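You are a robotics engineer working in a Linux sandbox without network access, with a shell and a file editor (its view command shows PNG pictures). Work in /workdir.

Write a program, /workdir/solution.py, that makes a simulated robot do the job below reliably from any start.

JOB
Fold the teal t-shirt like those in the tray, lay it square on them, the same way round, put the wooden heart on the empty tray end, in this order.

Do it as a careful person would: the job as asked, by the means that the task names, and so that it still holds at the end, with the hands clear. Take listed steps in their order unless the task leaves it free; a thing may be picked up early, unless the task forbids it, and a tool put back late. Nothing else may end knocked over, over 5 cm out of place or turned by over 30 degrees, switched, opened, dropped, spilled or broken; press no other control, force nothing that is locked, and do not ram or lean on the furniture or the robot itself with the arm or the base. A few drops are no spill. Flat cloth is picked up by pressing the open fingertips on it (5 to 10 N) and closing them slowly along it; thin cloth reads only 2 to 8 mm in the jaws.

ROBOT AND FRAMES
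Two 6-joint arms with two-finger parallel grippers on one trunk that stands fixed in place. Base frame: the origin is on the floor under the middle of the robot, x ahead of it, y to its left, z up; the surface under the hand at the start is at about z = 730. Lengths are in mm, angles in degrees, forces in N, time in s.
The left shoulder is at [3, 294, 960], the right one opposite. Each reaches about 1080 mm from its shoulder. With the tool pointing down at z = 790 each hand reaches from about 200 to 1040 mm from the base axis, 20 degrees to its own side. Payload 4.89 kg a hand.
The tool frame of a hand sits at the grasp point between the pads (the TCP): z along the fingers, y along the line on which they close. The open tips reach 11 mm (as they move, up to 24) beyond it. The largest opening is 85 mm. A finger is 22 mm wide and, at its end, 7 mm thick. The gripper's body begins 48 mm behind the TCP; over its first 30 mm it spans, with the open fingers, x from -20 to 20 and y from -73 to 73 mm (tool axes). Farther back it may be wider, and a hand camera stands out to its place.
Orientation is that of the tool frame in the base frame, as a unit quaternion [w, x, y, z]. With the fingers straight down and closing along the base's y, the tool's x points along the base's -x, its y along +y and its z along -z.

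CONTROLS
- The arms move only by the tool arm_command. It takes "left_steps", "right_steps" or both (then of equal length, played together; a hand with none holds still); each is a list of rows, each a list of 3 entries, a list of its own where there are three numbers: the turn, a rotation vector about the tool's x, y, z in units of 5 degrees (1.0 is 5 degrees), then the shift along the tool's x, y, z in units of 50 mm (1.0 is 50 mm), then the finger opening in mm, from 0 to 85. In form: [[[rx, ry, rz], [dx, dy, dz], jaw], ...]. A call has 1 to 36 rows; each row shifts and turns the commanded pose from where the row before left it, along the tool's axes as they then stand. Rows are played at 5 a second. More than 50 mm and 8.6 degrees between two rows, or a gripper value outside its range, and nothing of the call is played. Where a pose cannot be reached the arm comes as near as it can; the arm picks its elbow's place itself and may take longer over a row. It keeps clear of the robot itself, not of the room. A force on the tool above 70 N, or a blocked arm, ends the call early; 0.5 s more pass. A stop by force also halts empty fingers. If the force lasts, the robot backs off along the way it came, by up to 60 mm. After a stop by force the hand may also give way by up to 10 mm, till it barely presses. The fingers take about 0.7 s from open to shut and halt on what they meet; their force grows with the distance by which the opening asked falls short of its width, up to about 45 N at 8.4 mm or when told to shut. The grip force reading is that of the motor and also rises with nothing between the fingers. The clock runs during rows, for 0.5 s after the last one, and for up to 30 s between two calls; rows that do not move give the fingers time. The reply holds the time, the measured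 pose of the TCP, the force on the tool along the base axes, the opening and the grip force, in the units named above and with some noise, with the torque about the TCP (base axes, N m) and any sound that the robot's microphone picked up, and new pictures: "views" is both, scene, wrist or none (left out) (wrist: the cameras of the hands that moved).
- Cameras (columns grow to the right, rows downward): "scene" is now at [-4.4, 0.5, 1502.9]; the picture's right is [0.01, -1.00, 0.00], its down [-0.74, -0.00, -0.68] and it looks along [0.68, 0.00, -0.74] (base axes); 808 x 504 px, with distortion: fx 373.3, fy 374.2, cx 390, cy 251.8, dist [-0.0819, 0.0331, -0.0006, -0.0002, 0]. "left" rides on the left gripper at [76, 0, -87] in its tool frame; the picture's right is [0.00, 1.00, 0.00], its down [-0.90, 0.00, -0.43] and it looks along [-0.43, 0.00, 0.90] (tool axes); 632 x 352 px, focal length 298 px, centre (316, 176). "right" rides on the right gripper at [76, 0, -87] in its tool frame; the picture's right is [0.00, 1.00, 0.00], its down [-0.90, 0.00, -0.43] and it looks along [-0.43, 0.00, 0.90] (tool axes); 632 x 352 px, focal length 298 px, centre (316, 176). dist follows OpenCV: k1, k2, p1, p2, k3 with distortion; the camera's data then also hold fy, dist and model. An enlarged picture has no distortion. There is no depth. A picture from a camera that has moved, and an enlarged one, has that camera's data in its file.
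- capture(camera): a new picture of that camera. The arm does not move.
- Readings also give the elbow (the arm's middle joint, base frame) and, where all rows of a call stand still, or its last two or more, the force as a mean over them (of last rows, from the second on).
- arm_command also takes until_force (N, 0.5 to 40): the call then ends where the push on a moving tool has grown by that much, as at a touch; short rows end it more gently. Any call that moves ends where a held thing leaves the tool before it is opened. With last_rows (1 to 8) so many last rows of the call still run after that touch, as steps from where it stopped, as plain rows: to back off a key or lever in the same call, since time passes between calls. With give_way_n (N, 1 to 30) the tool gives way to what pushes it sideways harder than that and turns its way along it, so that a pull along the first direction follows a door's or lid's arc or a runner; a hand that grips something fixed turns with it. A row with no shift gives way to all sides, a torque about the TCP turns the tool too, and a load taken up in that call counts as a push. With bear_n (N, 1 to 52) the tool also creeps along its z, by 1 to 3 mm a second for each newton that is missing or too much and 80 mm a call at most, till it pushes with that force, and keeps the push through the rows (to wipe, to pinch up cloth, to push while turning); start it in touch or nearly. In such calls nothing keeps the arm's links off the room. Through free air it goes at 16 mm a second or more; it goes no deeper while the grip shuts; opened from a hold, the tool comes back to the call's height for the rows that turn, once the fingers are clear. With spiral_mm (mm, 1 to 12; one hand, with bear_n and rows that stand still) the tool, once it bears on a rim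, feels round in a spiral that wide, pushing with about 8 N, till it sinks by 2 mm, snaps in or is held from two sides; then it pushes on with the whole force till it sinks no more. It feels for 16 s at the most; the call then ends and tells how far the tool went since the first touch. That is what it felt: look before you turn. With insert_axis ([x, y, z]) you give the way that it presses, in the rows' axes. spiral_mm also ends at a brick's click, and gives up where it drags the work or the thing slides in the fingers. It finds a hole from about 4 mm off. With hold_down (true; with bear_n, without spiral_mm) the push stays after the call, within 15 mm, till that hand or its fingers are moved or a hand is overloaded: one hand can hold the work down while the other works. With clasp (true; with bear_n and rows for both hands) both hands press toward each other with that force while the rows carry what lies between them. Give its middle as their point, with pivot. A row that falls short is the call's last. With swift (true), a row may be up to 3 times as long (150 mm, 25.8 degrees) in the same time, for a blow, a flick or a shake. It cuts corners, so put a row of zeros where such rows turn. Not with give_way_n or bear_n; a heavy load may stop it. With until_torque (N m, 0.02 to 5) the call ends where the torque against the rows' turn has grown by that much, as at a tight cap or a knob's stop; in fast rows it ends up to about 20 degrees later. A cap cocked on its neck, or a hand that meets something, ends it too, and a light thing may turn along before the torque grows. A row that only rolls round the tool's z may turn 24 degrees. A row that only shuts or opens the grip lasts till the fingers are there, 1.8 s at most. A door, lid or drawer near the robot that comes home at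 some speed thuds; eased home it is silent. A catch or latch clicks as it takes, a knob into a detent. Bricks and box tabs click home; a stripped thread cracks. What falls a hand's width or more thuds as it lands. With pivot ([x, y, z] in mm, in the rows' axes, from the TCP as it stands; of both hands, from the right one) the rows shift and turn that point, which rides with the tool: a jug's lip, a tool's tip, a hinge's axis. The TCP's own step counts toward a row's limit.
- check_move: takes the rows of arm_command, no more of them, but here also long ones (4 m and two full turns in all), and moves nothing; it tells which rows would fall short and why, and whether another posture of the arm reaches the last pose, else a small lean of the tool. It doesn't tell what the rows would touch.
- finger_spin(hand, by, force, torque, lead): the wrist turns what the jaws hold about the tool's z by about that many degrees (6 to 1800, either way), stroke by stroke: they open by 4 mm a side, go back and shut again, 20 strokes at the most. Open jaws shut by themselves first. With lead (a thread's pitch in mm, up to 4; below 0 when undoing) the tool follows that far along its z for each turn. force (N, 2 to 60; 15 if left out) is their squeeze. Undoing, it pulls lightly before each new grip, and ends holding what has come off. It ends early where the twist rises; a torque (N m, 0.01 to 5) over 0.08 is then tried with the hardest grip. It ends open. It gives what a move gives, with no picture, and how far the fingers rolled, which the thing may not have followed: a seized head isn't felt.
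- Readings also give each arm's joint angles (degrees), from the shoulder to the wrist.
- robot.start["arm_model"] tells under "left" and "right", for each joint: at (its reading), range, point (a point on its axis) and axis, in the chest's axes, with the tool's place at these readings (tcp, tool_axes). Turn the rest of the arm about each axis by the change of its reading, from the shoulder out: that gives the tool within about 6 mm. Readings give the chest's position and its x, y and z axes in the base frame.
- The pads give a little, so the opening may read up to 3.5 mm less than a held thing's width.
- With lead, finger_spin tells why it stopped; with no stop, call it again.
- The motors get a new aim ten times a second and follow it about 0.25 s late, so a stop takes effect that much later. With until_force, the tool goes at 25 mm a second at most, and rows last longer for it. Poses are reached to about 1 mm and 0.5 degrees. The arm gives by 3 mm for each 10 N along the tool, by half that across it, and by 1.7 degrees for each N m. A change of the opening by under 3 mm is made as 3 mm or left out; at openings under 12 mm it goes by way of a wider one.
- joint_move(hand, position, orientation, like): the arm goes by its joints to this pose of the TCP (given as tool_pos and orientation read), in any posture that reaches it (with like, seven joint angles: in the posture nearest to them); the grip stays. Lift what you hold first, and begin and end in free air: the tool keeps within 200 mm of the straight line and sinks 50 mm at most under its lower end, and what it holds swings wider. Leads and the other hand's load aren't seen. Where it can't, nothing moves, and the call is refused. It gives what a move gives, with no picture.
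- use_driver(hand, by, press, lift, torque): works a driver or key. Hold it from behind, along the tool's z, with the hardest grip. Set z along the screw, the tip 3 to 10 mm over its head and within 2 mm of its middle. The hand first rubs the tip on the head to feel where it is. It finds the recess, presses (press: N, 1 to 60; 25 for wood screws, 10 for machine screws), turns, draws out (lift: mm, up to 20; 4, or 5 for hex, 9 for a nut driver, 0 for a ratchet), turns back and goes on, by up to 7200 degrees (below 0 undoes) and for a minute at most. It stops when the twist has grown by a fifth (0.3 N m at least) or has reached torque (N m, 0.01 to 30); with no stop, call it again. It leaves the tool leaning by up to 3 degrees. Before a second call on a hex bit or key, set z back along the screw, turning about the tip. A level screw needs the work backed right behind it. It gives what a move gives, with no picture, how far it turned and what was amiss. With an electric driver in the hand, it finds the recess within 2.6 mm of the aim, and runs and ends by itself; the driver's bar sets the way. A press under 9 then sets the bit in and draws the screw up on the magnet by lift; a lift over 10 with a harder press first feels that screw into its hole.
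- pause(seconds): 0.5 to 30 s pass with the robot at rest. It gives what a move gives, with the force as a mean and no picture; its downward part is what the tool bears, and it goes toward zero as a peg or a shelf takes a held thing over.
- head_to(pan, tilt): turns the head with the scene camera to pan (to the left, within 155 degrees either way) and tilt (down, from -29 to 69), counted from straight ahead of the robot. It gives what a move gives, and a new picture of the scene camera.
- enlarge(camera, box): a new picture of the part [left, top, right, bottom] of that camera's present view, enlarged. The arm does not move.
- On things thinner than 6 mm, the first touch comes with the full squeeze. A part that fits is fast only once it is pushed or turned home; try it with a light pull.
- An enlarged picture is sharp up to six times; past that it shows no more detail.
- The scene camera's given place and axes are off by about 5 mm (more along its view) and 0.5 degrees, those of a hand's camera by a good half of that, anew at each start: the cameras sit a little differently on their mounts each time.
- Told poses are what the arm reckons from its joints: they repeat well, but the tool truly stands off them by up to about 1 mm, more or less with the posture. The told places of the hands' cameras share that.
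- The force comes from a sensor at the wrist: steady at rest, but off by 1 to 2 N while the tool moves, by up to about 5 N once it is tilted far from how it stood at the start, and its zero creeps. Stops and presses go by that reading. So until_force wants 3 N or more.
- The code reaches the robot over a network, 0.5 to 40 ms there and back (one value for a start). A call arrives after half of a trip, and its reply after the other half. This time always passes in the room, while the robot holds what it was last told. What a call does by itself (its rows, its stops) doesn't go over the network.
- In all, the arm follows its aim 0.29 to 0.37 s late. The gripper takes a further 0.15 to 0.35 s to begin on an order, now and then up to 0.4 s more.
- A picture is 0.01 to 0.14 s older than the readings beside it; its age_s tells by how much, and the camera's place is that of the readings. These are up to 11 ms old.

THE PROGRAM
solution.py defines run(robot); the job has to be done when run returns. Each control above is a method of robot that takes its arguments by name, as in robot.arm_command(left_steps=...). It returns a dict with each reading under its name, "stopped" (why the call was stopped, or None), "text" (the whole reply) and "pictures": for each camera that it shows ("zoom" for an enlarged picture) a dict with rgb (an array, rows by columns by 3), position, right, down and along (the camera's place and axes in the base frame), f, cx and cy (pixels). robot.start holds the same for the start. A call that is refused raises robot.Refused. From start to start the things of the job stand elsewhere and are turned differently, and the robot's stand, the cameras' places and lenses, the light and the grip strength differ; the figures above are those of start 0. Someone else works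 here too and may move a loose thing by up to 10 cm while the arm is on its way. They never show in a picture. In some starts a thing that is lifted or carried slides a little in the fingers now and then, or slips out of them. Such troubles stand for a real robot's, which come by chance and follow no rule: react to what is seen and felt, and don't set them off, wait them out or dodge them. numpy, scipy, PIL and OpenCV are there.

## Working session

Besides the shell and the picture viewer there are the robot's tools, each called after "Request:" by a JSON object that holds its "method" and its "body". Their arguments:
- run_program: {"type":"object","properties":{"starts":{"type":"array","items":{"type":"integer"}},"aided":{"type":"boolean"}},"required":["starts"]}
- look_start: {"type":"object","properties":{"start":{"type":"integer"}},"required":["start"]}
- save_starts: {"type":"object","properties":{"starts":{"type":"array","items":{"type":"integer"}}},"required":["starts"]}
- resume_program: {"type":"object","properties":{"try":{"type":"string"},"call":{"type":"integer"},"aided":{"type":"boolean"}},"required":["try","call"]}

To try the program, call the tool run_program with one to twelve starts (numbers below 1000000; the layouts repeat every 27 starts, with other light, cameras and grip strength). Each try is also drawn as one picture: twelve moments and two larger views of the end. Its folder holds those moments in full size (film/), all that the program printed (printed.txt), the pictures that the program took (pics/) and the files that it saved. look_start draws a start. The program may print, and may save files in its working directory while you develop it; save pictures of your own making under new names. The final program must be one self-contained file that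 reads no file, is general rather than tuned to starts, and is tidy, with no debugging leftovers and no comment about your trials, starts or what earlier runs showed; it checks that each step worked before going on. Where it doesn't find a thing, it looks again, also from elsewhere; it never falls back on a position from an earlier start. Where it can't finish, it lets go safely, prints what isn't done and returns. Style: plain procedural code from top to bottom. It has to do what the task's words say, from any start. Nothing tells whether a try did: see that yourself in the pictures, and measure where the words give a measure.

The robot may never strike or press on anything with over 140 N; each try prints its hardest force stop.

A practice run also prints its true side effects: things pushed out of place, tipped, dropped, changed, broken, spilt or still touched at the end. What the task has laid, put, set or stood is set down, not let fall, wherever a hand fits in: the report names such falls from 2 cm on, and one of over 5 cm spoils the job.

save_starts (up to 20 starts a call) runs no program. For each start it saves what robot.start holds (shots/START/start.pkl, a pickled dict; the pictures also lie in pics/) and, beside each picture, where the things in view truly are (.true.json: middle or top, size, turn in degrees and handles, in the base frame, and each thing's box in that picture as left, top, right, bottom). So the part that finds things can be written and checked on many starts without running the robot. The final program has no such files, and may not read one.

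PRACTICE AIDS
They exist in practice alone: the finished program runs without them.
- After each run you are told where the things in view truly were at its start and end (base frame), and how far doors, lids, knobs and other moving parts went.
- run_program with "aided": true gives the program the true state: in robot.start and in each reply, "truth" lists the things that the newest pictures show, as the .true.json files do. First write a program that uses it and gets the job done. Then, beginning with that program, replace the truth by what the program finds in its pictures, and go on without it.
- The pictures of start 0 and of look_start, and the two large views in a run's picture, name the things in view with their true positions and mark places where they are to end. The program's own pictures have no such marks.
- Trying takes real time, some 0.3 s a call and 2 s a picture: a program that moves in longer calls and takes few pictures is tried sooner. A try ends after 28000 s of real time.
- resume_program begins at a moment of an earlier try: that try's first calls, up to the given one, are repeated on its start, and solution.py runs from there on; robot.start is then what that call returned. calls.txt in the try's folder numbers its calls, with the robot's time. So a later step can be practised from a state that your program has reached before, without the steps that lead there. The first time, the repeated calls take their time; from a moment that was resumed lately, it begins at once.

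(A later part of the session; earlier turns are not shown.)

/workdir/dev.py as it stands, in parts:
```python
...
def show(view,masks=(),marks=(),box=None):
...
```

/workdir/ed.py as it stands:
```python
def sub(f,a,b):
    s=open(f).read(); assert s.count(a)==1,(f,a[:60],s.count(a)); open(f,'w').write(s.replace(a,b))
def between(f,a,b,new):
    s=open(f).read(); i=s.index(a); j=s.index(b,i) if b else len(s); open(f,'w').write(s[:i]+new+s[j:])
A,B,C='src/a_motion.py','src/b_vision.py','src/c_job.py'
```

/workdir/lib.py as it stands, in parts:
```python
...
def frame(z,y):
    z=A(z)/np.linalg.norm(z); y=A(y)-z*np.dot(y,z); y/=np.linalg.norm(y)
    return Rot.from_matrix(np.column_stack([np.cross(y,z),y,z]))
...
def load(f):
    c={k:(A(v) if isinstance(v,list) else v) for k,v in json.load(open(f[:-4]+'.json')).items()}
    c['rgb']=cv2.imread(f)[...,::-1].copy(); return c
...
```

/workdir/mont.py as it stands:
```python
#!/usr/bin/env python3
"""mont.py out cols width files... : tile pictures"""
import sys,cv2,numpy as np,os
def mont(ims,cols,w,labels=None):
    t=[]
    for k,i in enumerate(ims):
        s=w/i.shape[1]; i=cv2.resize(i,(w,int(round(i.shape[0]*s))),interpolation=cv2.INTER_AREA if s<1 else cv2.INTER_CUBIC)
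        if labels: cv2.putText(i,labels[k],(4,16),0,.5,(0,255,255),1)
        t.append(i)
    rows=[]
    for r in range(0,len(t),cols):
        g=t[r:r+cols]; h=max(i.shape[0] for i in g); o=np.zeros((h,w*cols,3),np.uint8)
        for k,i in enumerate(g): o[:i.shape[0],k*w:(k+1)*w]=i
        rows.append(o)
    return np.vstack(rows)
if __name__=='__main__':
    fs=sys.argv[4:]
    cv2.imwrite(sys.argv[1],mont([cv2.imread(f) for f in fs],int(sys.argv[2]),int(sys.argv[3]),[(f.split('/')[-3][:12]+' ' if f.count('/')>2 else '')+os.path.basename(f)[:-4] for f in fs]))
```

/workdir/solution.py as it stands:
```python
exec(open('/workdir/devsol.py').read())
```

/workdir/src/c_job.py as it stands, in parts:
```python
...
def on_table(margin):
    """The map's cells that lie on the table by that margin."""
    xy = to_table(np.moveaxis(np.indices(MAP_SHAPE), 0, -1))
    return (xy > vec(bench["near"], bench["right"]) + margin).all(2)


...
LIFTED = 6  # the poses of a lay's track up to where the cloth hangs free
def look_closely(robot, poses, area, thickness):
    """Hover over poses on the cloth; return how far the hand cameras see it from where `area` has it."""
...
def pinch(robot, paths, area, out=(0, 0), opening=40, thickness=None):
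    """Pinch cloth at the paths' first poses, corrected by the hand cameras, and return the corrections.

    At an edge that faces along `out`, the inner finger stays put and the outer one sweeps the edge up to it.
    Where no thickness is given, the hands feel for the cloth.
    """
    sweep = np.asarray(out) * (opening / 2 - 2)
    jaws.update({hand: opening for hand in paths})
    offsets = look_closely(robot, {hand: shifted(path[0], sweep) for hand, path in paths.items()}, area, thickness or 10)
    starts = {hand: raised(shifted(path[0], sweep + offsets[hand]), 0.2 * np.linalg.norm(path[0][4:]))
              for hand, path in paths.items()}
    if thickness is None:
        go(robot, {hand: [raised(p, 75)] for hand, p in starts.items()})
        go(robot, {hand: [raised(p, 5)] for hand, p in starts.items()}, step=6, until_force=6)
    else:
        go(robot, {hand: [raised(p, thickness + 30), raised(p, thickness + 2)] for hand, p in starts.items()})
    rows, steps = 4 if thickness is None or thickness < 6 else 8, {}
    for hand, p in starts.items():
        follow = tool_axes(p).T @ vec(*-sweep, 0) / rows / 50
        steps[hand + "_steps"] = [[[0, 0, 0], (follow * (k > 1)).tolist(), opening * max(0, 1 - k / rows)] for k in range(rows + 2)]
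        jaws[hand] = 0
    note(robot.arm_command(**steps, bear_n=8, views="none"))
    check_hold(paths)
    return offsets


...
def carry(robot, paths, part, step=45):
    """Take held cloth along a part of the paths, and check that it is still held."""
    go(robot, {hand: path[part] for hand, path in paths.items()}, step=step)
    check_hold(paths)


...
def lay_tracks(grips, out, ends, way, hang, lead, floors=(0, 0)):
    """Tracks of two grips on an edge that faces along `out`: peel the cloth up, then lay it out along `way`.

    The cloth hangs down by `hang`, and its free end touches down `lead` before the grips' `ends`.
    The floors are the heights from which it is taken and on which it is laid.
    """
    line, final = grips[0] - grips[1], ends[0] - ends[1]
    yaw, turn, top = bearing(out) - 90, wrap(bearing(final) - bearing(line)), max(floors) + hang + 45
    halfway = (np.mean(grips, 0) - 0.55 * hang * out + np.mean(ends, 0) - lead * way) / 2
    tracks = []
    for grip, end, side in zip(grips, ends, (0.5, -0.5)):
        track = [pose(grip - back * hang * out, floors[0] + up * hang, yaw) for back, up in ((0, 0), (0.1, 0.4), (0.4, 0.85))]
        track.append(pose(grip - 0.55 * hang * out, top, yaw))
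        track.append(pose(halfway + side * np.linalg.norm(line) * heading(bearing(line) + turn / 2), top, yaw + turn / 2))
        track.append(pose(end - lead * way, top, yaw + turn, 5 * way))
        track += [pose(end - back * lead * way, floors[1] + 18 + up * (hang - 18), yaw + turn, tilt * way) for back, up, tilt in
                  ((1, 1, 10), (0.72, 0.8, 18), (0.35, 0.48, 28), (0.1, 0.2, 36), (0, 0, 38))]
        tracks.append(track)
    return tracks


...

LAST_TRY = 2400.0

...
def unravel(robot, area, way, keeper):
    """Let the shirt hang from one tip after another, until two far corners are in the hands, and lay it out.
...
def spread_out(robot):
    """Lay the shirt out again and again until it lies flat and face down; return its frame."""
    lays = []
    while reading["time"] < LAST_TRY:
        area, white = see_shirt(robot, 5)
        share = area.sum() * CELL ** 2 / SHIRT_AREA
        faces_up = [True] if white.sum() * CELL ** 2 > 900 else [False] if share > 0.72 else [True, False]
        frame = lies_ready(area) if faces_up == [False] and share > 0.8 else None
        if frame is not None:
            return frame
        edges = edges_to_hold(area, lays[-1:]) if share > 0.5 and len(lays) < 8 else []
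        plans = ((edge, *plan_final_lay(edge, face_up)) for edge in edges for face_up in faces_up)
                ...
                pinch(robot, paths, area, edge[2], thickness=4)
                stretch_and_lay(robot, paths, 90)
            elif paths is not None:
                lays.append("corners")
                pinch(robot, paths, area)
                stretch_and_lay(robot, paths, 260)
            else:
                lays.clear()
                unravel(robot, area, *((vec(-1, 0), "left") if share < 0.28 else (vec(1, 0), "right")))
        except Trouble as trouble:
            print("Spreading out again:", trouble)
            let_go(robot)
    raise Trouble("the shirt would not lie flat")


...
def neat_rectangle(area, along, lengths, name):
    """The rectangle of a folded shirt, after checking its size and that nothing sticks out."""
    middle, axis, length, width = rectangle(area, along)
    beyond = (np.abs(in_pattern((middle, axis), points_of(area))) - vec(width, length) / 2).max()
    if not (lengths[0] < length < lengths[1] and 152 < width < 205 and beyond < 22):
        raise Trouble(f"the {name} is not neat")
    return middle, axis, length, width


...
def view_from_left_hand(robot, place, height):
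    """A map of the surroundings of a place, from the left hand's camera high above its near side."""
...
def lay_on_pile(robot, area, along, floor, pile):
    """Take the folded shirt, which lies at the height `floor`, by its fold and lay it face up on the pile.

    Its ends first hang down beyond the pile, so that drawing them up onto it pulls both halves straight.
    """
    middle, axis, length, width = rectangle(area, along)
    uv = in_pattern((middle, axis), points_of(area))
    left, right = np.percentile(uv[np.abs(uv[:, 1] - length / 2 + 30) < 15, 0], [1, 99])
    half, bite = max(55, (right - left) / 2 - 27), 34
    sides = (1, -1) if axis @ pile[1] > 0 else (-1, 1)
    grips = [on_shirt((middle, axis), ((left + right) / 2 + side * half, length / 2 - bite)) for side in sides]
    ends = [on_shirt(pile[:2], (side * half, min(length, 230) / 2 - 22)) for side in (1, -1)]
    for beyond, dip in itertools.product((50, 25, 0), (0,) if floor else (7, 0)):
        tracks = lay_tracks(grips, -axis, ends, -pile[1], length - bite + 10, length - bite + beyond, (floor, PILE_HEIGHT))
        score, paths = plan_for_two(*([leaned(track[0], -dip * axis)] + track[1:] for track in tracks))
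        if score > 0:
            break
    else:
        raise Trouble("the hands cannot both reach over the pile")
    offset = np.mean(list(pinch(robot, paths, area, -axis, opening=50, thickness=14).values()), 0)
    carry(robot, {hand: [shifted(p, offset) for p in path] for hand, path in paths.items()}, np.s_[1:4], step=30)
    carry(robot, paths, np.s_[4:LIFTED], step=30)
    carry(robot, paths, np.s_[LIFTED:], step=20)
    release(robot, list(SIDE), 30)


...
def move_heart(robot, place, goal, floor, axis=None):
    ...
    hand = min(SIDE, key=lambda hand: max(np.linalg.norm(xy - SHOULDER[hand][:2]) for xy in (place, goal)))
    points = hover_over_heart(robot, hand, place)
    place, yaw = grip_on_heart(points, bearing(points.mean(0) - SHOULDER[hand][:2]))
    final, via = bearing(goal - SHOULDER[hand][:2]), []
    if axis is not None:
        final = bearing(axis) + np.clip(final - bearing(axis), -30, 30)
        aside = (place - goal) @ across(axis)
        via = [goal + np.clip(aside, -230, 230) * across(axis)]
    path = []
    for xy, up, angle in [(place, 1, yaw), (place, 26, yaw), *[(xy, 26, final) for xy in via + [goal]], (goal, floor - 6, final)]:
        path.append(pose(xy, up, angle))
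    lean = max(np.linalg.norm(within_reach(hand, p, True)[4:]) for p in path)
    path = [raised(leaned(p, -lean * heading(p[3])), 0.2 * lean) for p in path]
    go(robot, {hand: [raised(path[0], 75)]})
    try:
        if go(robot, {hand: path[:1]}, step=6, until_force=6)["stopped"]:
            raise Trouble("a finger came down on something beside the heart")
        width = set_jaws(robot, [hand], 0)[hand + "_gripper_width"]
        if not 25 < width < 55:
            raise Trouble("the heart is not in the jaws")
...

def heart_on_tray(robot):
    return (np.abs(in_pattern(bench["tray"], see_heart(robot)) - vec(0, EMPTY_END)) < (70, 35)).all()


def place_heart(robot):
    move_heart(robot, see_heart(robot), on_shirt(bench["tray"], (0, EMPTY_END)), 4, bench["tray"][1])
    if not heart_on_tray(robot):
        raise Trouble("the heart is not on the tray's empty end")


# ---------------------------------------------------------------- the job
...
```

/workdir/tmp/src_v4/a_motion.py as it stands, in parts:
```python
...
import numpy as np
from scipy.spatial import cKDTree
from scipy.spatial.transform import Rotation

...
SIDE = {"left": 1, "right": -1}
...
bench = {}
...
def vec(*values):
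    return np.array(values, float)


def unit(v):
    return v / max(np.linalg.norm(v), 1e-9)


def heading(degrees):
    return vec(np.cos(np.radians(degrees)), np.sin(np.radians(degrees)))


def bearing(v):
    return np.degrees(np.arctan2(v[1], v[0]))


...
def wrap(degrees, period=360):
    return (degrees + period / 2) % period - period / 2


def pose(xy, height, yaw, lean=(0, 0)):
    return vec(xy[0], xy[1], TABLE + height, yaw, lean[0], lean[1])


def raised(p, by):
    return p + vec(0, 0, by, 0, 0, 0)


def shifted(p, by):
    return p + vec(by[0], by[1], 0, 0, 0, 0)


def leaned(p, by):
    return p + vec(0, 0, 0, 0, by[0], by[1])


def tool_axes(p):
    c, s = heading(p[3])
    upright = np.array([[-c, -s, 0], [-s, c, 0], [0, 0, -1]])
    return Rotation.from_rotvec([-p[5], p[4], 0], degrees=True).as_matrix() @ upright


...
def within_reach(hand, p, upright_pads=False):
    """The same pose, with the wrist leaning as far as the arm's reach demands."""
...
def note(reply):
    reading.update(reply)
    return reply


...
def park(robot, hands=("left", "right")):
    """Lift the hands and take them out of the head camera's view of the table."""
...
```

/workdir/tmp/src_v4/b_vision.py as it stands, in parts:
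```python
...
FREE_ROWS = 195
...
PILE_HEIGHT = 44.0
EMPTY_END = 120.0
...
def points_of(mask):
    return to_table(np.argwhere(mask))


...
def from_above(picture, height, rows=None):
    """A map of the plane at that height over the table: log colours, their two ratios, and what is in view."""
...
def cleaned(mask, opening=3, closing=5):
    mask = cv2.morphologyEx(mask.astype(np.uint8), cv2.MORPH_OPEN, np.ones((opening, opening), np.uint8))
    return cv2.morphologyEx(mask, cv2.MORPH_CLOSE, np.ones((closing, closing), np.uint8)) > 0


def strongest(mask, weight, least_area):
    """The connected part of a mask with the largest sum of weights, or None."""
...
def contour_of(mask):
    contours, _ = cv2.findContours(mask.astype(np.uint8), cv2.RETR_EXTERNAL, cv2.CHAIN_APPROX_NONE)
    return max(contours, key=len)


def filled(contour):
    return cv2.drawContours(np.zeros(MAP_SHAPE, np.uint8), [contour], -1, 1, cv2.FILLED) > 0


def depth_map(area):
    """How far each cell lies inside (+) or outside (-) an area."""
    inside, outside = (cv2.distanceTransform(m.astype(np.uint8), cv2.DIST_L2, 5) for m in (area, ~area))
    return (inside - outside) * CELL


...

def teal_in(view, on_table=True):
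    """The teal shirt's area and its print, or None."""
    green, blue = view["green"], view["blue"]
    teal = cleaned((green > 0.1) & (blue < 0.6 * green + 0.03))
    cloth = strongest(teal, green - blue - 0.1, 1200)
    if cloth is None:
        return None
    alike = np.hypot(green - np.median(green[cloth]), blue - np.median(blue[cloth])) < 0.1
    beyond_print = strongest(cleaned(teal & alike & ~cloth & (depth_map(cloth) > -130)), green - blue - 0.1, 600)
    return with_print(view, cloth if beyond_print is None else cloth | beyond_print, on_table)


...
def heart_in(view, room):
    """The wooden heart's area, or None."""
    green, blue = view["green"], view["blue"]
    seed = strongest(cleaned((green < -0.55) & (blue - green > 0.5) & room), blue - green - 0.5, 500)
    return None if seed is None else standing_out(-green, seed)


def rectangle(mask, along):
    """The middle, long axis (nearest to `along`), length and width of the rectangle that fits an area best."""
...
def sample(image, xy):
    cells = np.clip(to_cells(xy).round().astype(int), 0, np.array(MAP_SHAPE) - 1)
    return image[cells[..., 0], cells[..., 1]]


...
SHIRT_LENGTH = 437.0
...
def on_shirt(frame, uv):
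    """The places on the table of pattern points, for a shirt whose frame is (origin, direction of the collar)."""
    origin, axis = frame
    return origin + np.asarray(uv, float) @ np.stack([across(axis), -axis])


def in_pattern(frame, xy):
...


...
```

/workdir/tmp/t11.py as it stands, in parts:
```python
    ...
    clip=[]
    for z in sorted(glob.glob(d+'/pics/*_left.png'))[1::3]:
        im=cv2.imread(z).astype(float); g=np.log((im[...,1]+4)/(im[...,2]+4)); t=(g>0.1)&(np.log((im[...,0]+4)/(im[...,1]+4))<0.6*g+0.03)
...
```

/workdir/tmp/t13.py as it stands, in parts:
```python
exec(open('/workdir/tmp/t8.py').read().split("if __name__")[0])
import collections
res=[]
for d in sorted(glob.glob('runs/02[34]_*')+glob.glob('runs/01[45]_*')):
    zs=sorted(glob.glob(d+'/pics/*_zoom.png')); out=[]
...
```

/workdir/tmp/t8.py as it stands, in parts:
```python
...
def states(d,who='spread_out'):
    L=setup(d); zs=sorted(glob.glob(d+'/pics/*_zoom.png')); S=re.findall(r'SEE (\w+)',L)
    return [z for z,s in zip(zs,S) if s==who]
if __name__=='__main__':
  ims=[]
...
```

```bash
cd /workdir; python3 - <<'E'
from ed import *
sub(B,'''def teal_in(view, on_table=True):
    """The teal shirt's area and its print, or None."""
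    green, blue = view["green"], view["blue"]
    teal = cleaned((green > 0.1) & (blue < 0.6 * green + 0.03))
    cloth = strongest(teal, green - blue - 0.1, 1200)
    if cloth is None:
        return None
    alike = np.hypot(green - np.median(green[cloth]), blue - np.median(blue[cloth])) < 0.1
    beyond_print = strongest(cleaned(teal & alike & ~cloth & (depth_map(cloth) > -130)), green - blue - 0.1, 600)
''','''def teal_cells(view, glare):
    """The teal cells; as glare makes the arms' blue caps look teal too, it counts as the colour that borders it."""
    cool = view["green"] > 0.1
    teal = cool & (view["blue"] < 0.6 * view["green"] + 0.03)
    count, patches = cv2.connectedComponents(glare.astype(np.uint8))
    borders = cv2.dilate(patches.astype(np.float32), np.ones((9, 9), np.uint8)).astype(int) * ~glare
    on_cap = np.bincount(borders.ravel(), (cool - 2.0 * teal).ravel(), count) > 0
    return cleaned(teal & ~(glare & on_cap[patches]))


def teal_in(view, on_table=True):
    """The teal shirt's area and its print, or None."""
    green, blue = view["green"], view["blue"]
    glare = view["logs"][..., 2] > np.log(250)
    teal, weight = teal_cells(view, glare), (green - blue - 0.1) * ~glare
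    cloth = strongest(teal, weight, 1200)
    if cloth is None:
        return None
    alike = np.hypot(green - np.median(green[cloth]), blue - np.median(blue[cloth])) < 0.1
    beyond_print = strongest(cleaned(teal & alike & ~cloth & (depth_map(cloth) > -130)), weight, 600)
''')
E
cat > tmp/t14.py <<'E'
exec(open('/workdir/tmp/t8.py').read().split("if __name__")[0])
old={}
for f in sorted(glob.glob('tmp/src_v4/*.py')): exec(open(f).read(),old)
ims=[];n=0
for d in sorted(glob.glob('runs/02[34]_*'))[int(sys.argv[1])::2]:
    zs=sorted(glob.glob(d+'/pics/*_zoom.png'))+sorted(glob.glob(d+'/pics/*_scene.png'))[1::3]+sorted(glob.glob(d+'/pics/*_right.png'))[1::3]+sorted(glob.glob(d+'/pics/*_left.png'))[1::3]
    for z in zs:
        v=from_above(lib.load(z),5,FREE_ROWS if ('right' in z or 'left' in z) else None); r=teal_in(v); o=old['teal_in'](v); n+=1
        diff=(r is None)!=(o is None) or (r is not None and (r[0]^o[0]).sum()>10)
        if diff:
            print(z,None if r is None else r[0].sum(),None if o is None else o[0].sum())
            c=points_of((r or o)[0]).mean(0); im=show(v,[(o or r)[0],(r or o)[0]],(),(*c,330)).copy()
            cv2.putText(im,z[14:],(2,14),0,.5,(0,255,255),1); ims.append(im)
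print(n)
if ims: cv2.imwrite('tmp/m%s.png'%sys.argv[1],mont(ims[:35],7,260))
E
(python3 tmp/t14.py 0 > tmp/o0.txt & python3 tmp/t14.py 1 > tmp/o1.txt; wait); cat tmp/o0.txt tmp/o1.txt
```

```text
runs/023_start12/pics/052_zoom.png 25657 33923
runs/023_start12/pics/071_zoom.png 27686 40565
runs/023_start12/pics/051_scene.png 25810 27651
runs/023_start17/pics/051_zoom.png 21463 29408
runs/023_start17/pics/050_scene.png 21584 30157
runs/024_start33/pics/009_zoom.png None 9974
runs/024_start33/pics/017_zoom.png None 10461
runs/024_start33/pics/025_zoom.png None 11273
runs/024_start33/pics/032_zoom.png None 9936
runs/024_start33/pics/045_zoom.png None 10931
runs/024_start33/pics/052_zoom.png None 10671
runs/024_start33/pics/002_scene.png 8030 11378
runs/024_start33/pics/008_scene.png 8004 10332
runs/024_start33/pics/031_scene.png 7998 10058
runs/024_start33/pics/211_scene.png 10986 11125
362
391
```

```bash
cd /workdir; python3 mont.py tmp/m.png 1 1500 tmp/m0.png tmp/m1.png 2>&1 | tail -1; python3 -c "
import cv2,numpy as np
a=[cv2.imread('tmp/m%d.png'%k) for k in (0,1)]; a=[x for x in a if x is not None]; w=max(x.shape[1] for x in a)
cv2.imwrite('tmp/m.png',np.vstack([np.pad(x,((0,0),(0,w-x.shape[1]),(0,0))) for x in a]))"
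```

```text
(no output)
```

View /workdir/tmp/m.png

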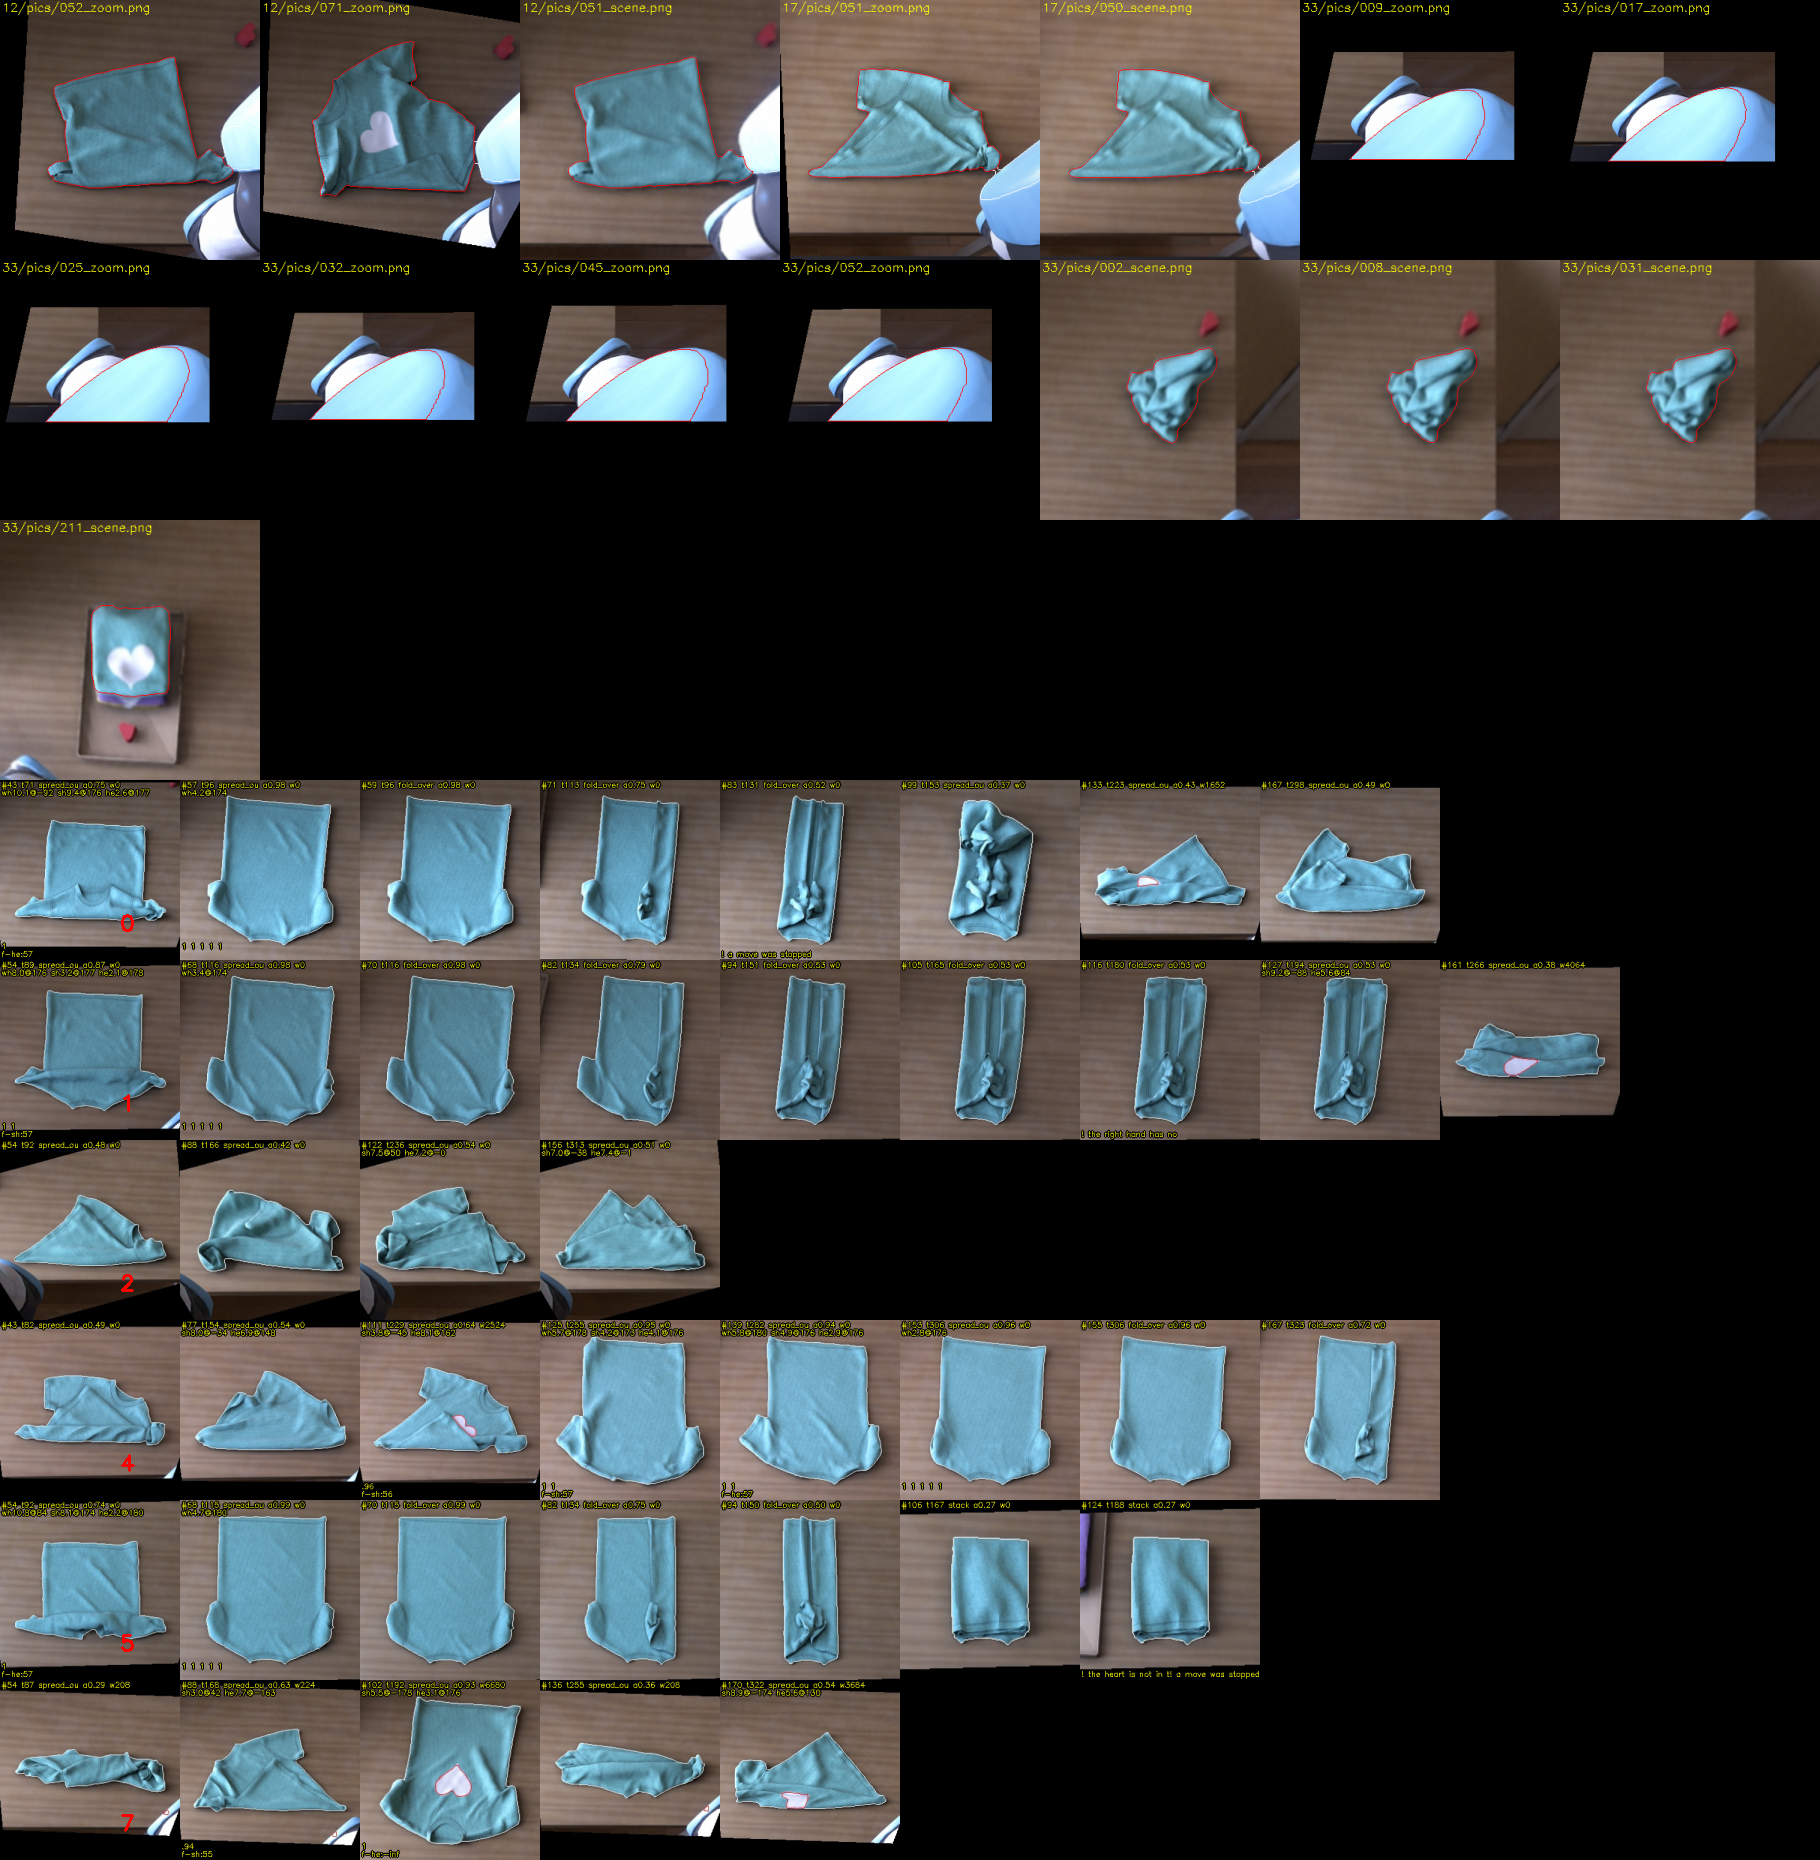

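```bash
cd /workdir; python3 - <<'E'
from ed import *
between(C,'def heart_on_tray(robot):','def place_heart','''def heart_on_tray(robot):
    """Whether the left hand's camera sees the heart well inside the tray's empty end."""
    heart = heart_in(view_from_left_hand(robot, on_shirt(bench["tray"], (0, EMPTY_END)), 14), on_table(0))
    park(robot, ["left"])
    if heart is None:
        return False
    return (np.abs(in_pattern(bench["tray"], points_of(heart)).mean(0) - vec(0, EMPTY_END)) < (70, 30)).all()


''')
sub(C,"    lays = []\n    while","    lays, misses = [], 0\n    while")
sub(C,'''                unravel(robot, area, *((vec(-1, 0), "left") if share < 0.28 else (vec(1, 0), "right")))
        except Trouble as trouble:
            print("Spreading out again:", trouble)
''','''                angle, keeper = (180, "left") if share < 0.28 else (0, "right")
                unravel(robot, area, heading(angle + 90 * (misses // 2)), keeper)
            misses = 0
        except Trouble as trouble:
            print("Spreading out again:", trouble)
            misses += 1
''')
E
grep -h TRUTH runs/024_start35/log.txt | tail -n 2; ls runs/024_start35 | grep -v jpg; ls runs/024_start35/pics | tail -n 5; ls runs/024_start35/film
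```

```text
  TRUTH {'name': 'teal t-shirt', 'centre': [569.0, 188.0, 791.0], 'corners': [[477.0, 272.0, 792.0], [487.0, 100.0, 789.0], [693.0, 116.0, 791.0], [683.0, 276.0, 784.0]], 'top_z': 813.0, 'own_corners': [[644.0, 222.0, 783.0], [615.0, 169.0, 791.0], [613.0, 129.0, 777.0], [588.0, 212.0, 794.0]], 'lies_open': 0.28, 'neck': [692.0, 200.0, 777.0]}
  TRUTH {'name': 'teal t-shirt', 'centre': [789.0, 367.0, 791.0], 'corners': [[694.0, 449.0, 792.0], [708.0, 277.0, 788.0], [914.0, 298.0, 791.0], [900.0, 458.0, 784.0]], 'top_z': 813.0, 'own_corners': [[863.0, 403.0, 783.0], [834.0, 350.0, 791.0], [834.0, 309.0, 777.0], [807.0, 392.0, 794.0]], 'lies_open': 0.27, 'neck': [911.0, 382.0, 777.0]}
calls.txt
film
film.png
log.txt
pics
printed.txt
solution.py
194_left.png
205_left.json
205_left.png
207_scene.json
207_scene.png
00_0s.png
01_4s.png
02_22s.png
03_47s.png
04_72s.png
05_96s.png
06_131s.png
07_157s.png
08_185s.png
09_214s.png
10_282s.png
11_311s.png
```

```bash
cd /workdir; cat > tmp/t15.py <<'E'
import json,glob,re,numpy as np
np.set_printoptions(precision=0,suppress=True,linewidth=200)
def rel(p,e,yaw):
    a=np.radians(yaw+90); R=np.array([[np.cos(a),np.sin(a)],[-np.sin(a),np.cos(a)]]); return (np.array(p)[...,:2]-e[:2])@R.T
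for d in sorted(glob.glob('shots/*'))[:6]:
    for f in glob.glob(d+'/**/*scene.true.json',recursive=True):
        T=json.load(open(f)); T=T if isinstance(T,list) else T.get('things',T)
        e=[t for t in T if 'empty' in t['name']]; p=[t for t in T if 'purple' in t['name']]
        if e and p: print(d,p[0],e[0]); break
E
python3 tmp/t15.py | head -n 4
```

```text
shots/1 {'name': 'folded purple t-shirt', 'centre': [696.0, 390.0, 765.0], 'size': [189.0, 229.0, 21.0], 'yaw': -102.0, 'tilt': 0, 'foot_top_z': [755.0, 776.0], 'box': [236, 177, 330, 245]} {'name': 'empty tray end', 'top': [527.0, 434.0, 734.0], 'size': [220.0, 110.0], 'yaw': -103.0}
shots/11 {'name': 'folded purple t-shirt', 'centre': [725.0, 281.0, 765.0], 'size': [189.0, 229.0, 21.0], 'yaw': -88.0, 'tilt': 0, 'foot_top_z': [755.0, 776.0], 'box': [190, 202, 276, 277]} {'name': 'empty tray end', 'top': [550.0, 283.0, 734.0], 'size': [220.0, 110.0], 'yaw': -89.0}
```

```bash
cd /workdir; cat > tmp/t15.py <<'E'
import json,glob,re,numpy as np
np.set_printoptions(precision=0,suppress=True,linewidth=200)
def rel(p,e,yaw):
    a=np.radians(yaw+90); R=np.array([[np.cos(a),np.sin(a)],[-np.sin(a),np.cos(a)]]); return (np.array(p)[...,:2]-e[:2])@R.T
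for f in sorted(glob.glob('shots/*/**/*scene.true.json',recursive=True)):
        T=json.load(open(f)); T=T if isinstance(T,list) else T.get('things',T)
        e=[t for t in T if 'empty' in t['name']]; p=[t for t in T if 'purple' in t['name']]
        if e and p: print(f[6:8],rel(p[0]['centre'],np.array(e[0]['top']),e[0]['yaw']),p[0]['yaw']-e[0]['yaw'],p[0]['size'],end='; ')
print()
E={28:(524,437,-104),30:(674,345,-77),31:(687,427,-108),32:(634,429,-94),33:(604,373,-72),34:(611,386,-101),35:(634,383,-93),36:(626,326,-68),40:(526,649,-98),51:(673,425,-93),52:(504,448,-105),53:(741,384,-71)}
for s,e in E.items():
    L=open(f'runs/024_start{s}/log.txt').read(); t=eval(re.findall(r'TRUTH (\{.+\})',L)[-1])
    c=rel(t['corners'],np.array(e),e[2])-[174.5,0]
    print(s,c.ravel(),'neck',rel(t['neck'],np.array(e),e[2])-[174.5,0],'mid',rel(t['centre'],np.array(e),e[2])-[174.5,0],'top',t['top_z'],t['lies_open'],re.findall(r'RECT.*',L)[-1][-32:])
E
python3 tmp/t15.py
```

```text
1/ [175.  -5.] 1.0 [189.0, 229.0, 21.0]; 11 [175.  -5.] 1.0 [189.0, 229.0, 21.0]; 16 [175.  -4.] 1.0 [189.0, 229.0, 21.0]; 20 [175.  -4.] 2.0 [189.0, 229.0, 21.0]; 22 [174.  -3.] 2.0 [189.0, 229.0, 21.0]; 23 [175.  -5.] 1.0 [189.0, 229.0, 21.0]; 25 [174.  -5.] 1.0 [189.0, 229.0, 21.0]; 27 [175.  -4.] 1.0 [189.0, 229.0, 21.0]; 7/ [176.  -6.] 1.0 [189.0, 229.0, 21.0]; 8/ [174.  -6.] 1.0 [189.0, 229.0, 21.0]; 
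28 [-102.  -94.  129.  -64.  103.   79. -109.   74.] neck [118. -18.] mid [-6. -7.] top 814.0 0.29 ] 1.5 218 x 179 beyond [ 4. 14.]
30 [-112.   69. -105.  -85.   86.  -97.   79.   98.] neck [93.  4.] mid [-7. -6.] top 816.0 0.26 .] -1.6 204 x 177 beyond [7. 9.]
31 [-104.  -97.  106.  -95.   94.   71. -111.   65.] neck [101. -27.] mid [-12. -12.] top 811.0 0.27 .] -5.3 210 x 171 beyond [8. 7.]
32 [-123.   56. -103.  -98.  109.  -80.   91.   90.] neck [106.   7.] mid [-14.  -8.] top 811.0 0.26  -0.0 215 x 166 beyond [ 7. 10.]
33 [ -99.   70.  -94. -101.  101.  -93.  103.   81.] neck [112.  -4.] mid [ -5. -11.] top 813.0 0.28 8.] 1.8 209 x 182 beyond [5. 7.]
34 [-103.  -93.  101. -109.   95.   61. -107.   68.] neck [100. -26.] mid [-11. -15.] top 814.0 0.27 .] -6.4 210 x 174 beyond [5. 7.]
35 [-118.   69.  -95. -102.  110.  -70.   87.   89.] neck [102.  13.] mid [-19.  -8.] top 813.0 0.27 1.] 4.0 221 x 174 beyond [4. 8.]
36 [-113.   68. -109.  -99.  118.  -66.   97.   87.] neck [104. -16.] mid [-16.  -3.] top 817.0 0.28 .] -0.2 215 x 166 beyond [3. 9.]
40 [-100.  -97.  117.  -77.   94.   90. -119.   72.] neck [113.  -3.] mid [-14.  -4.] top 814.0 0.29 ] 1.5 223 x 181 beyond [ 5. 11.]
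51 [-108.  -89.  112.  -78.   99.   90. -103.   75.] neck [109.  -0.] mid [-9. -2.] top 813.0 0.27 .] -0.3 215 x 173 beyond [4. 8.]
52 [-111.  -93.   94.  -93.   95.   79. -116.   67.] neck [99. -8.] mid [-16.  -8.] top 813.0 0.27  -0.1 213 x 170 beyond [ 7. 11.]
53 [-118.   72. -108. -103.  123.  -64.   83.   92.] neck [107. -13.] mid [-20. -12.] top 809.0 0.29 0.] 3.0 221 x 178 beyond [6. 9.]
```

```bash
cd /workdir; awk 'length>120{print FILENAME":"FNR": "$0}' src/*.py
```

```text
src/a_motion.py:151:             path = [within_reach(hand, leaned(p, (spread if k else min(spread, 13)) * away[k]), k == 0) for k, p in enumerate(track)]
src/a_motion.py:210:     return note(robot.arm_command(**{hand + "_steps": [[[0, 0, 0], [0, 0, 0], opening]] for hand in hands}, views="none"))
src/a_motion.py:227:     for hands in max([[list(goals)]] + [[[hand] for hand in order] for order in itertools.permutations(goals)], key=gap):
src/a_motion.py:251:     clear = {hand: shifted(p, inward * unit(between - p[:2])) - vec(*(55 * tool_axes(p)[:, 2]), 0, 0, 0) for hand, p in poses.items()}
src/b_vision.py:84:     white = strongest(cleaned((paler > np.where(filled(contour_of(cloth)), 0.22, at_outline)) & ~cloth & hull), paler, 150)
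src/b_vision.py:254:         costs = np.array([np.minimum(np.abs(sample(depth, places[:, None] + on_shirt((0, heading(a)), band)) - wanted), 20)
src/c_job.py:89:     offsets = look_closely(robot, {hand: shifted(path[0], sweep) for hand, path in paths.items()}, area, thickness or 10)
src/c_job.py:100:         steps[hand + "_steps"] = [[[0, 0, 0], (follow * (k > 1)).tolist(), opening * max(0, 1 - k / rows)] for k in range(rows + 2)]
src/c_job.py:143:         track = [pose(grip - back * hang * out, floors[0] + up * hang, yaw) for back, up in ((0, 0), (0.1, 0.4), (0.4, 0.85))]
src/c_job.py:145:         track.append(pose(halfway + side * np.linalg.norm(line) * heading(bearing(line) + turn / 2), top, yaw + turn / 2))
src/c_job.py:147:         track += [pose(end - back * lead * way, floors[1] + 18 + up * (hang - 18), yaw + turn, tilt * way) for back, up, tilt in
src/c_job.py:168:     carry(robot, {hand: [shifted(p, SIDE[hand] * line * wider / 2) for p in path] for hand, path in paths.items()}, np.s_[LIFTED:])
src/c_job.py:216:     paths = {hand: [within_reach(hand, vec(*q[:3], p[3], *q[4:])) for q in track] for hand, p, track in zip(SIDE, poses, tracks)}
src/c_job.py:295:     in_place = frame[1] @ bench["collar"] > 0.95 and np.linalg.norm(on_shirt(frame, (0, SHIRT_LENGTH / 2)) - bench["middle"]) < 70
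src/c_job.py:414:     over_collar = {hand: pose(path[-1][:2] + 25 * frame[1], 0, path[-1][3], path[0][4:]) for hand, path in paths.items()}
src/c_job.py:442:     start, end = (pose(middle - 95 * axis - TRAY_SIZE[1] / 2 * across(axis), 7, bearing(axis)) for middle, axis in (tray, goal))
src/c_job.py:452:         if go(robot, {"left": [start + (end - start) * min(1, 15 / np.linalg.norm((end - start)[:2]))]}, step=5, until_force=15)["stopped"]:
src/c_job.py:465:         if np.linalg.norm(tray[0] - goal[0]) < 12 + 2 * attempt and abs(wrap(bearing(tray[1]) - bearing(goal[1]))) < 5 + attempt:
src/c_job.py:503:         tracks = lay_tracks(grips, -axis, ends, -pile[1], length - bite + 10, length - bite + beyond, (floor, PILE_HEIGHT))
src/c_job.py:522:     corners, size, pile_size = np.array(list(itertools.product((0.5, -0.5), repeat=2))), vec(width, length), vec(pile[3], pile[2])
src/c_job.py:604:     for xy, up, angle in [(place, 1, yaw), (place, 26, yaw), *[(xy, 26, final) for xy in via + [goal]], (goal, floor - 6, final)]:
```

```bash
cd /workdir; python3 - <<'E'
from ed import *
sub(A,'''            path = [within_reach(hand, leaned(p, (spread if k else min(spread, 13)) * away[k]), k == 0) for k, p in enumerate(track)]
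''','''            path = [within_reach(hand, leaned(p, (spread if k else min(spread, 13)) * away[k]), k == 0)
                    for k, p in enumerate(track)]
''')
sub(A,'''    return note(robot.arm_command(**{hand + "_steps": [[[0, 0, 0], [0, 0, 0], opening]] for hand in hands}, views="none"))
''','''    steps = {hand + "_steps": [[[0, 0, 0], [0, 0, 0], opening]] for hand in hands}
    return note(robot.arm_command(**steps, views="none"))
''')
sub(A,'''    for hands in max([[list(goals)]] + [[[hand] for hand in order] for order in itertools.permutations(goals)], key=gap):
''','''    one_by_one = [[[hand] for hand in order] for order in itertools.permutations(goals)]
    for hands in max([[list(goals)]] + one_by_one, key=gap):
''')
sub(A,'''    clear = {hand: shifted(p, inward * unit(between - p[:2])) - vec(*(55 * tool_axes(p)[:, 2]), 0, 0, 0) for hand, p in poses.items()}
''','''    clear = {hand: shifted(p, inward * unit(between - p[:2])) - vec(*(55 * tool_axes(p)[:, 2]), 0, 0, 0)
             for hand, p in poses.items()}
''')
sub(B,'''    white = strongest(cleaned((paler > np.where(filled(contour_of(cloth)), 0.22, at_outline)) & ~cloth & hull), paler, 150)
''','''    pale = paler > np.where(filled(contour_of(cloth)), 0.22, at_outline)
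    white = strongest(cleaned(pale & ~cloth & hull), paler, 150)
''')
sub(B,'''        costs = np.array([np.minimum(np.abs(sample(depth, places[:, None] + on_shirt((0, heading(a)), band)) - wanted), 20)
                          .mean(1) for a in angles])
''','''        depths = (sample(depth, places[:, None] + on_shirt((0, heading(a)), band)) for a in angles)
        costs = np.array([np.minimum(np.abs(found - wanted), 20).mean(1) for found in depths])
''')
sub(C,'''    offsets = look_closely(robot, {hand: shifted(path[0], sweep) for hand, path in paths.items()}, area, thickness or 10)
''','''    aims = {hand: shifted(path[0], sweep) for hand, path in paths.items()}
    offsets = look_closely(robot, aims, area, thickness or 10)
''')
sub(C,'''    starts = {hand: raised(shifted(path[0], sweep + offsets[hand]), 0.2 * np.linalg.norm(path[0][4:]))
              for hand, path in paths.items()}
''','''    starts = {hand: raised(shifted(p, offsets[hand]), 0.2 * np.linalg.norm(p[4:])) for hand, p in aims.items()}
''')
sub(C,'''opening * max(0, 1 - k / rows)] for k in range(rows + 2)]
''','''opening * max(0, 1 - k / rows)]
                                  for k in range(rows + 2)]
''')
sub(C,'''        track = [pose(grip - back * hang * out, floors[0] + up * hang, yaw) for back, up in ((0, 0), (0.1, 0.4), (0.4, 0.85))]
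''','''        track = [pose(grip - back * hang * out, floors[0] + up * hang, yaw)
                 for back, up in ((0, 0), (0.1, 0.4), (0.4, 0.85))]
''')
sub(C,'''        track.append(pose(halfway + side * np.linalg.norm(line) * heading(bearing(line) + turn / 2), top, yaw + turn / 2))
''','''        track.append(pose(halfway + side * half_turned, top, yaw + turn / 2))
''')
sub(C,'''    tracks = []
    for grip, end, side in zip(grips, ends, (0.5, -0.5)):''','''    half_turned = np.linalg.norm(line) * heading(bearing(line) + turn / 2)
    tracks = []
    for grip, end, side in zip(grips, ends, (0.5, -0.5)):''')
sub(C,''' yaw + turn, tilt * way) for back, up, tilt in
                  ((1, 1, 10),''',''' yaw + turn, tilt * way)
                  for back, up, tilt in ((1, 1, 10),''')
sub(C,'''    carry(robot, {hand: [shifted(p, SIDE[hand] * line * wider / 2) for p in path] for hand, path in paths.items()}, np.s_[LIFTED:])
''','''    taut = {hand: [shifted(p, SIDE[hand] * line * wider / 2) for p in path] for hand, path in paths.items()}
    carry(robot, taut, np.s_[LIFTED:])
''')
sub(C,''' for q in track] for hand, p, track in zip(SIDE, poses, tracks)}''',''' for q in track]
             for hand, p, track in zip(SIDE, poses, tracks)}''')
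sub(C,'''    in_place = frame[1] @ bench["collar"] > 0.95 and np.linalg.norm(on_shirt(frame, (0, SHIRT_LENGTH / 2)) - bench["middle"]) < 70
    return frame if flat and in_place else None
''','''    astray = np.linalg.norm(on_shirt(frame, (0, SHIRT_LENGTH / 2)) - bench["middle"])
    return frame if flat and astray < 70 and frame[1] @ bench["collar"] > 0.95 else None
''')
sub(C,'''path[-1][3], path[0][4:]) for hand, path in paths.items()}''','''path[-1][3], path[0][4:])
                   for hand, path in paths.items()}''')
sub(C,'''7, bearing(axis)) for middle, axis in (tray, goal))
''','''7, bearing(axis))
                  for middle, axis in (tray, goal))
    nudged = start + (end - start) * min(1, 15 / np.linalg.norm((end - start)[:2]))
''')
sub(C,'''[start + (end - start) * min(1, 15 / np.linalg.norm((end - start)[:2]))]}''','''[nudged]}''')
sub(C,'''        if np.linalg.norm(tray[0] - goal[0]) < 12 + 2 * attempt and abs(wrap(bearing(tray[1]) - bearing(goal[1]))) < 5 + attempt:
''','''        apart, turned = np.linalg.norm(tray[0] - goal[0]), abs(wrap(bearing(tray[1]) - bearing(goal[1])))
        if apart < 12 + 2 * attempt and turned < 5 + attempt:
''')
sub(C,'''        tracks = lay_tracks(grips, -axis, ends, -pile[1], length - bite + 10, length - bite + beyond, (floor, PILE_HEIGHT))
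''','''        tracks = lay_tracks(grips, -axis, ends, -pile[1], hang + 10, hang + beyond, (floor, PILE_HEIGHT))
''')
sub(C,'''    half, bite = max(55, (right - left) / 2 - 27), 34
''','''    half, hang = max(55, (right - left) / 2 - 27), length - 34
''')
sub(C,"length / 2 - bite)) for side in sides]","hang - length / 2)) for side in sides]")
sub(C,'''    corners, size, pile_size = np.array(list(itertools.product((0.5, -0.5), repeat=2))), vec(width, length), vec(pile[3], pile[2])
''','''    size, pile_size = vec(width, length), vec(pile[3], pile[2])
    corners = np.array(list(itertools.product((0.5, -0.5), repeat=2)))
''')
sub(C,'''    path = []
    for xy, up, angle in [(place, 1, yaw), (place, 26, yaw), *[(xy, 26, final) for xy in via + [goal]], (goal, floor - 6, final)]:
        path.append(pose(xy, up, angle))
''','''    path = [pose(place, up, yaw) for up in (1, 26)] + [pose(xy, 26, final) for xy in via + [goal]]
    path.append(pose(goal, floor - 6, final))
''')
sub(C,"LAST_TRY = 2400.0","LAST_TRY = 1800.0  # the time, in s, after which the shirt is not spread out again")
E
awk 'length>120{print FILENAME":"FNR": "$0}' src/*.py; cat src/a_motion.py > tmp/final.py; for f in b_vision c_job; do echo >> tmp/final.py; cat src/$f.py >> tmp/final.py; done; python3 -m py_compile tmp/final.py && wc -l tmp/final.py; grep -n -B4 -A2 "^# ------" tmp/final.py | head -n 60
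python3 - <<'E'
import ast,builtins,symtable
src=open('/workdir/tmp/final.py').read(); t=ast.parse(src)
top={n.name for n in t.body if isinstance(n,(ast.FunctionDef,ast.ClassDef))}|{x.id for n in t.body if isinstance(n,ast.Assign) for tg in n.targets for x in ast.walk(tg) if isinstance(x,ast.Name)}|{(a.asname or a.name) for n in t.body if isinstance(n,(ast.Import,ast.ImportFrom)) for a in n.names}
used={x.id for x in ast.walk(t) if isinstance(x,ast.Name) and isinstance(x.ctx,ast.Load)}
print('unused',top-used)
def walk(s):
    for y in s.get_symbols():
        if y.is_global() and y.is_referenced() and y.get_name() not in top and not hasattr(builtins,y.get_name()): print('undefined',s.get_name(),y.get_name())
        if s.get_type()=='function' and y.is_local() and not y.is_referenced() and y.get_name() not in('_','.0') and not any(y.get_name() in [z.get_name() for z in c.get_symbols()] for c in s.get_children()): print('unused local',s.get_name(),y.get_name())
    for c in s.get_children(): walk(c)
walk(symtable.symtable(src,'f','exec'))
E
```

```text
1219 tmp/final.py
25-class Trouble(Exception):
26-    """A step did not work out."""
27-
28-
29:# ---------------------------------------------------------------- geometry
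30-
31-def vec(*values):
--
77-def grasp_point(p):
78-    return p[:3] - FINGER * tool_axes(p)[:, 2]
79-
80-
81:# ---------------------------------------------------------------- the arms
82-
83-def arm_shape(hand, p):
--
258-    finally:
259-        park(robot, hands)
260-
261-
262:# ---------------------------------------------------------------- pictures
263-
264-CELL = 2.0
--
472-    best = np.unravel_index((differs + 3e-5 * (shifts ** 2).sum(2)).argmin(), differs.shape)
473-    return shifts[best], differs[best]
474-
475-
476:# ---------------------------------------------------------------- the shirt's shape
477-
478-# Half of the flat shirt's outline as (u, v): u across from its middle, v down from the collar's points.
--
528-    return sample(area, on_shirt(frame, list(itertools.product(np.linspace(*us, 12), np.linspace(*vs, 12))))).mean()
529-
530-
531-
532:# ---------------------------------------------------------------- looking round
533-
534-def search(robot, finder, height, name):
--
590-    bench["open"] = vec(max(bench["near"] + 70, 420), np.clip(0, bench["right"] + 340, bench["left"] - 340))
591-    note(robot.head_to(pan=bearing(vec(800, y + 60)), tilt=50))
592-
593-
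594:# ---------------------------------------------------------------- handling cloth
595-
596-LIFTED = 6  # the poses of a lay's track up to where the cloth hangs free
--
702-    carry(robot, taut, np.s_[LIFTED:])
703-    release(robot, list(SIDE), inward=20)
704-
705-
706:# ---------------------------------------------------------------- spreading the shirt out
707-
708-LAST_TRY = 1800.0  # the time, in s, after which the shirt is not spread out again
--
866-            let_go(robot)
867-    raise Trouble("the shirt would not lie flat")
868-
869-
unused {'cKDTree', 'run'}
unused local half_turns hand
unused local half_turns twists
unused local plan_for_two spread
unused local plan_for_two away
unused local plan_for_two cost
unused local set_jaws opening
unused local park aside
unused local release inward
unused local release between
unused local pinch follow
unused local carry part
unused local let_go by
unused local stretch_and_lay most
unused local stretch_and_lay wider
unused local unravel half
unused local shoulder_grips area
unused local shoulder_grips frame
unused local lambda u
unused local lambda u
unused local fold_track grip
unused local fold_track out
unused local fold_track radius
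unused local fold_track tilt
unused local fold_track end_height
unused local fold_over first
unused local fold_over last
unused local fold_over shifts
unused local lay_on_pile width
unused local lay_on_pile half
unused local lay_on_pile offset
unused local move_heart yaw
unused local move_heart lean
```

```bash
cd /workdir; python3 - <<'E'
from ed import *
sub(A,"from scipy.spatial import cKDTree\n","")
sub(C,'''    middle, axis, length, width = rectangle(area, along)
    uv = in_pattern((middle, axis), points_of(area))
    left''','''    middle, axis, length, _ = rectangle(area, along)
    uv = in_pattern((middle, axis), points_of(area))
    left''')
E
cat > build.py <<'E'
open('solution.py','w').write('\n\n\n'.join(open('src/%s.py'%n).read().strip('\n') for n in ('a_motion','b_vision','c_job'))+'\n')
E
cp solution.py tmp/devwrapper.py; python3 build.py; python3 -m py_compile solution.py; grep -nE "open\(|exec|truth|import " solution.py; cp -r src tmp/src_v5
```

```text
6:import itertools
8:import cv2
9:import numpy as np
10:from scipy.spatial.transform import Rotation
```

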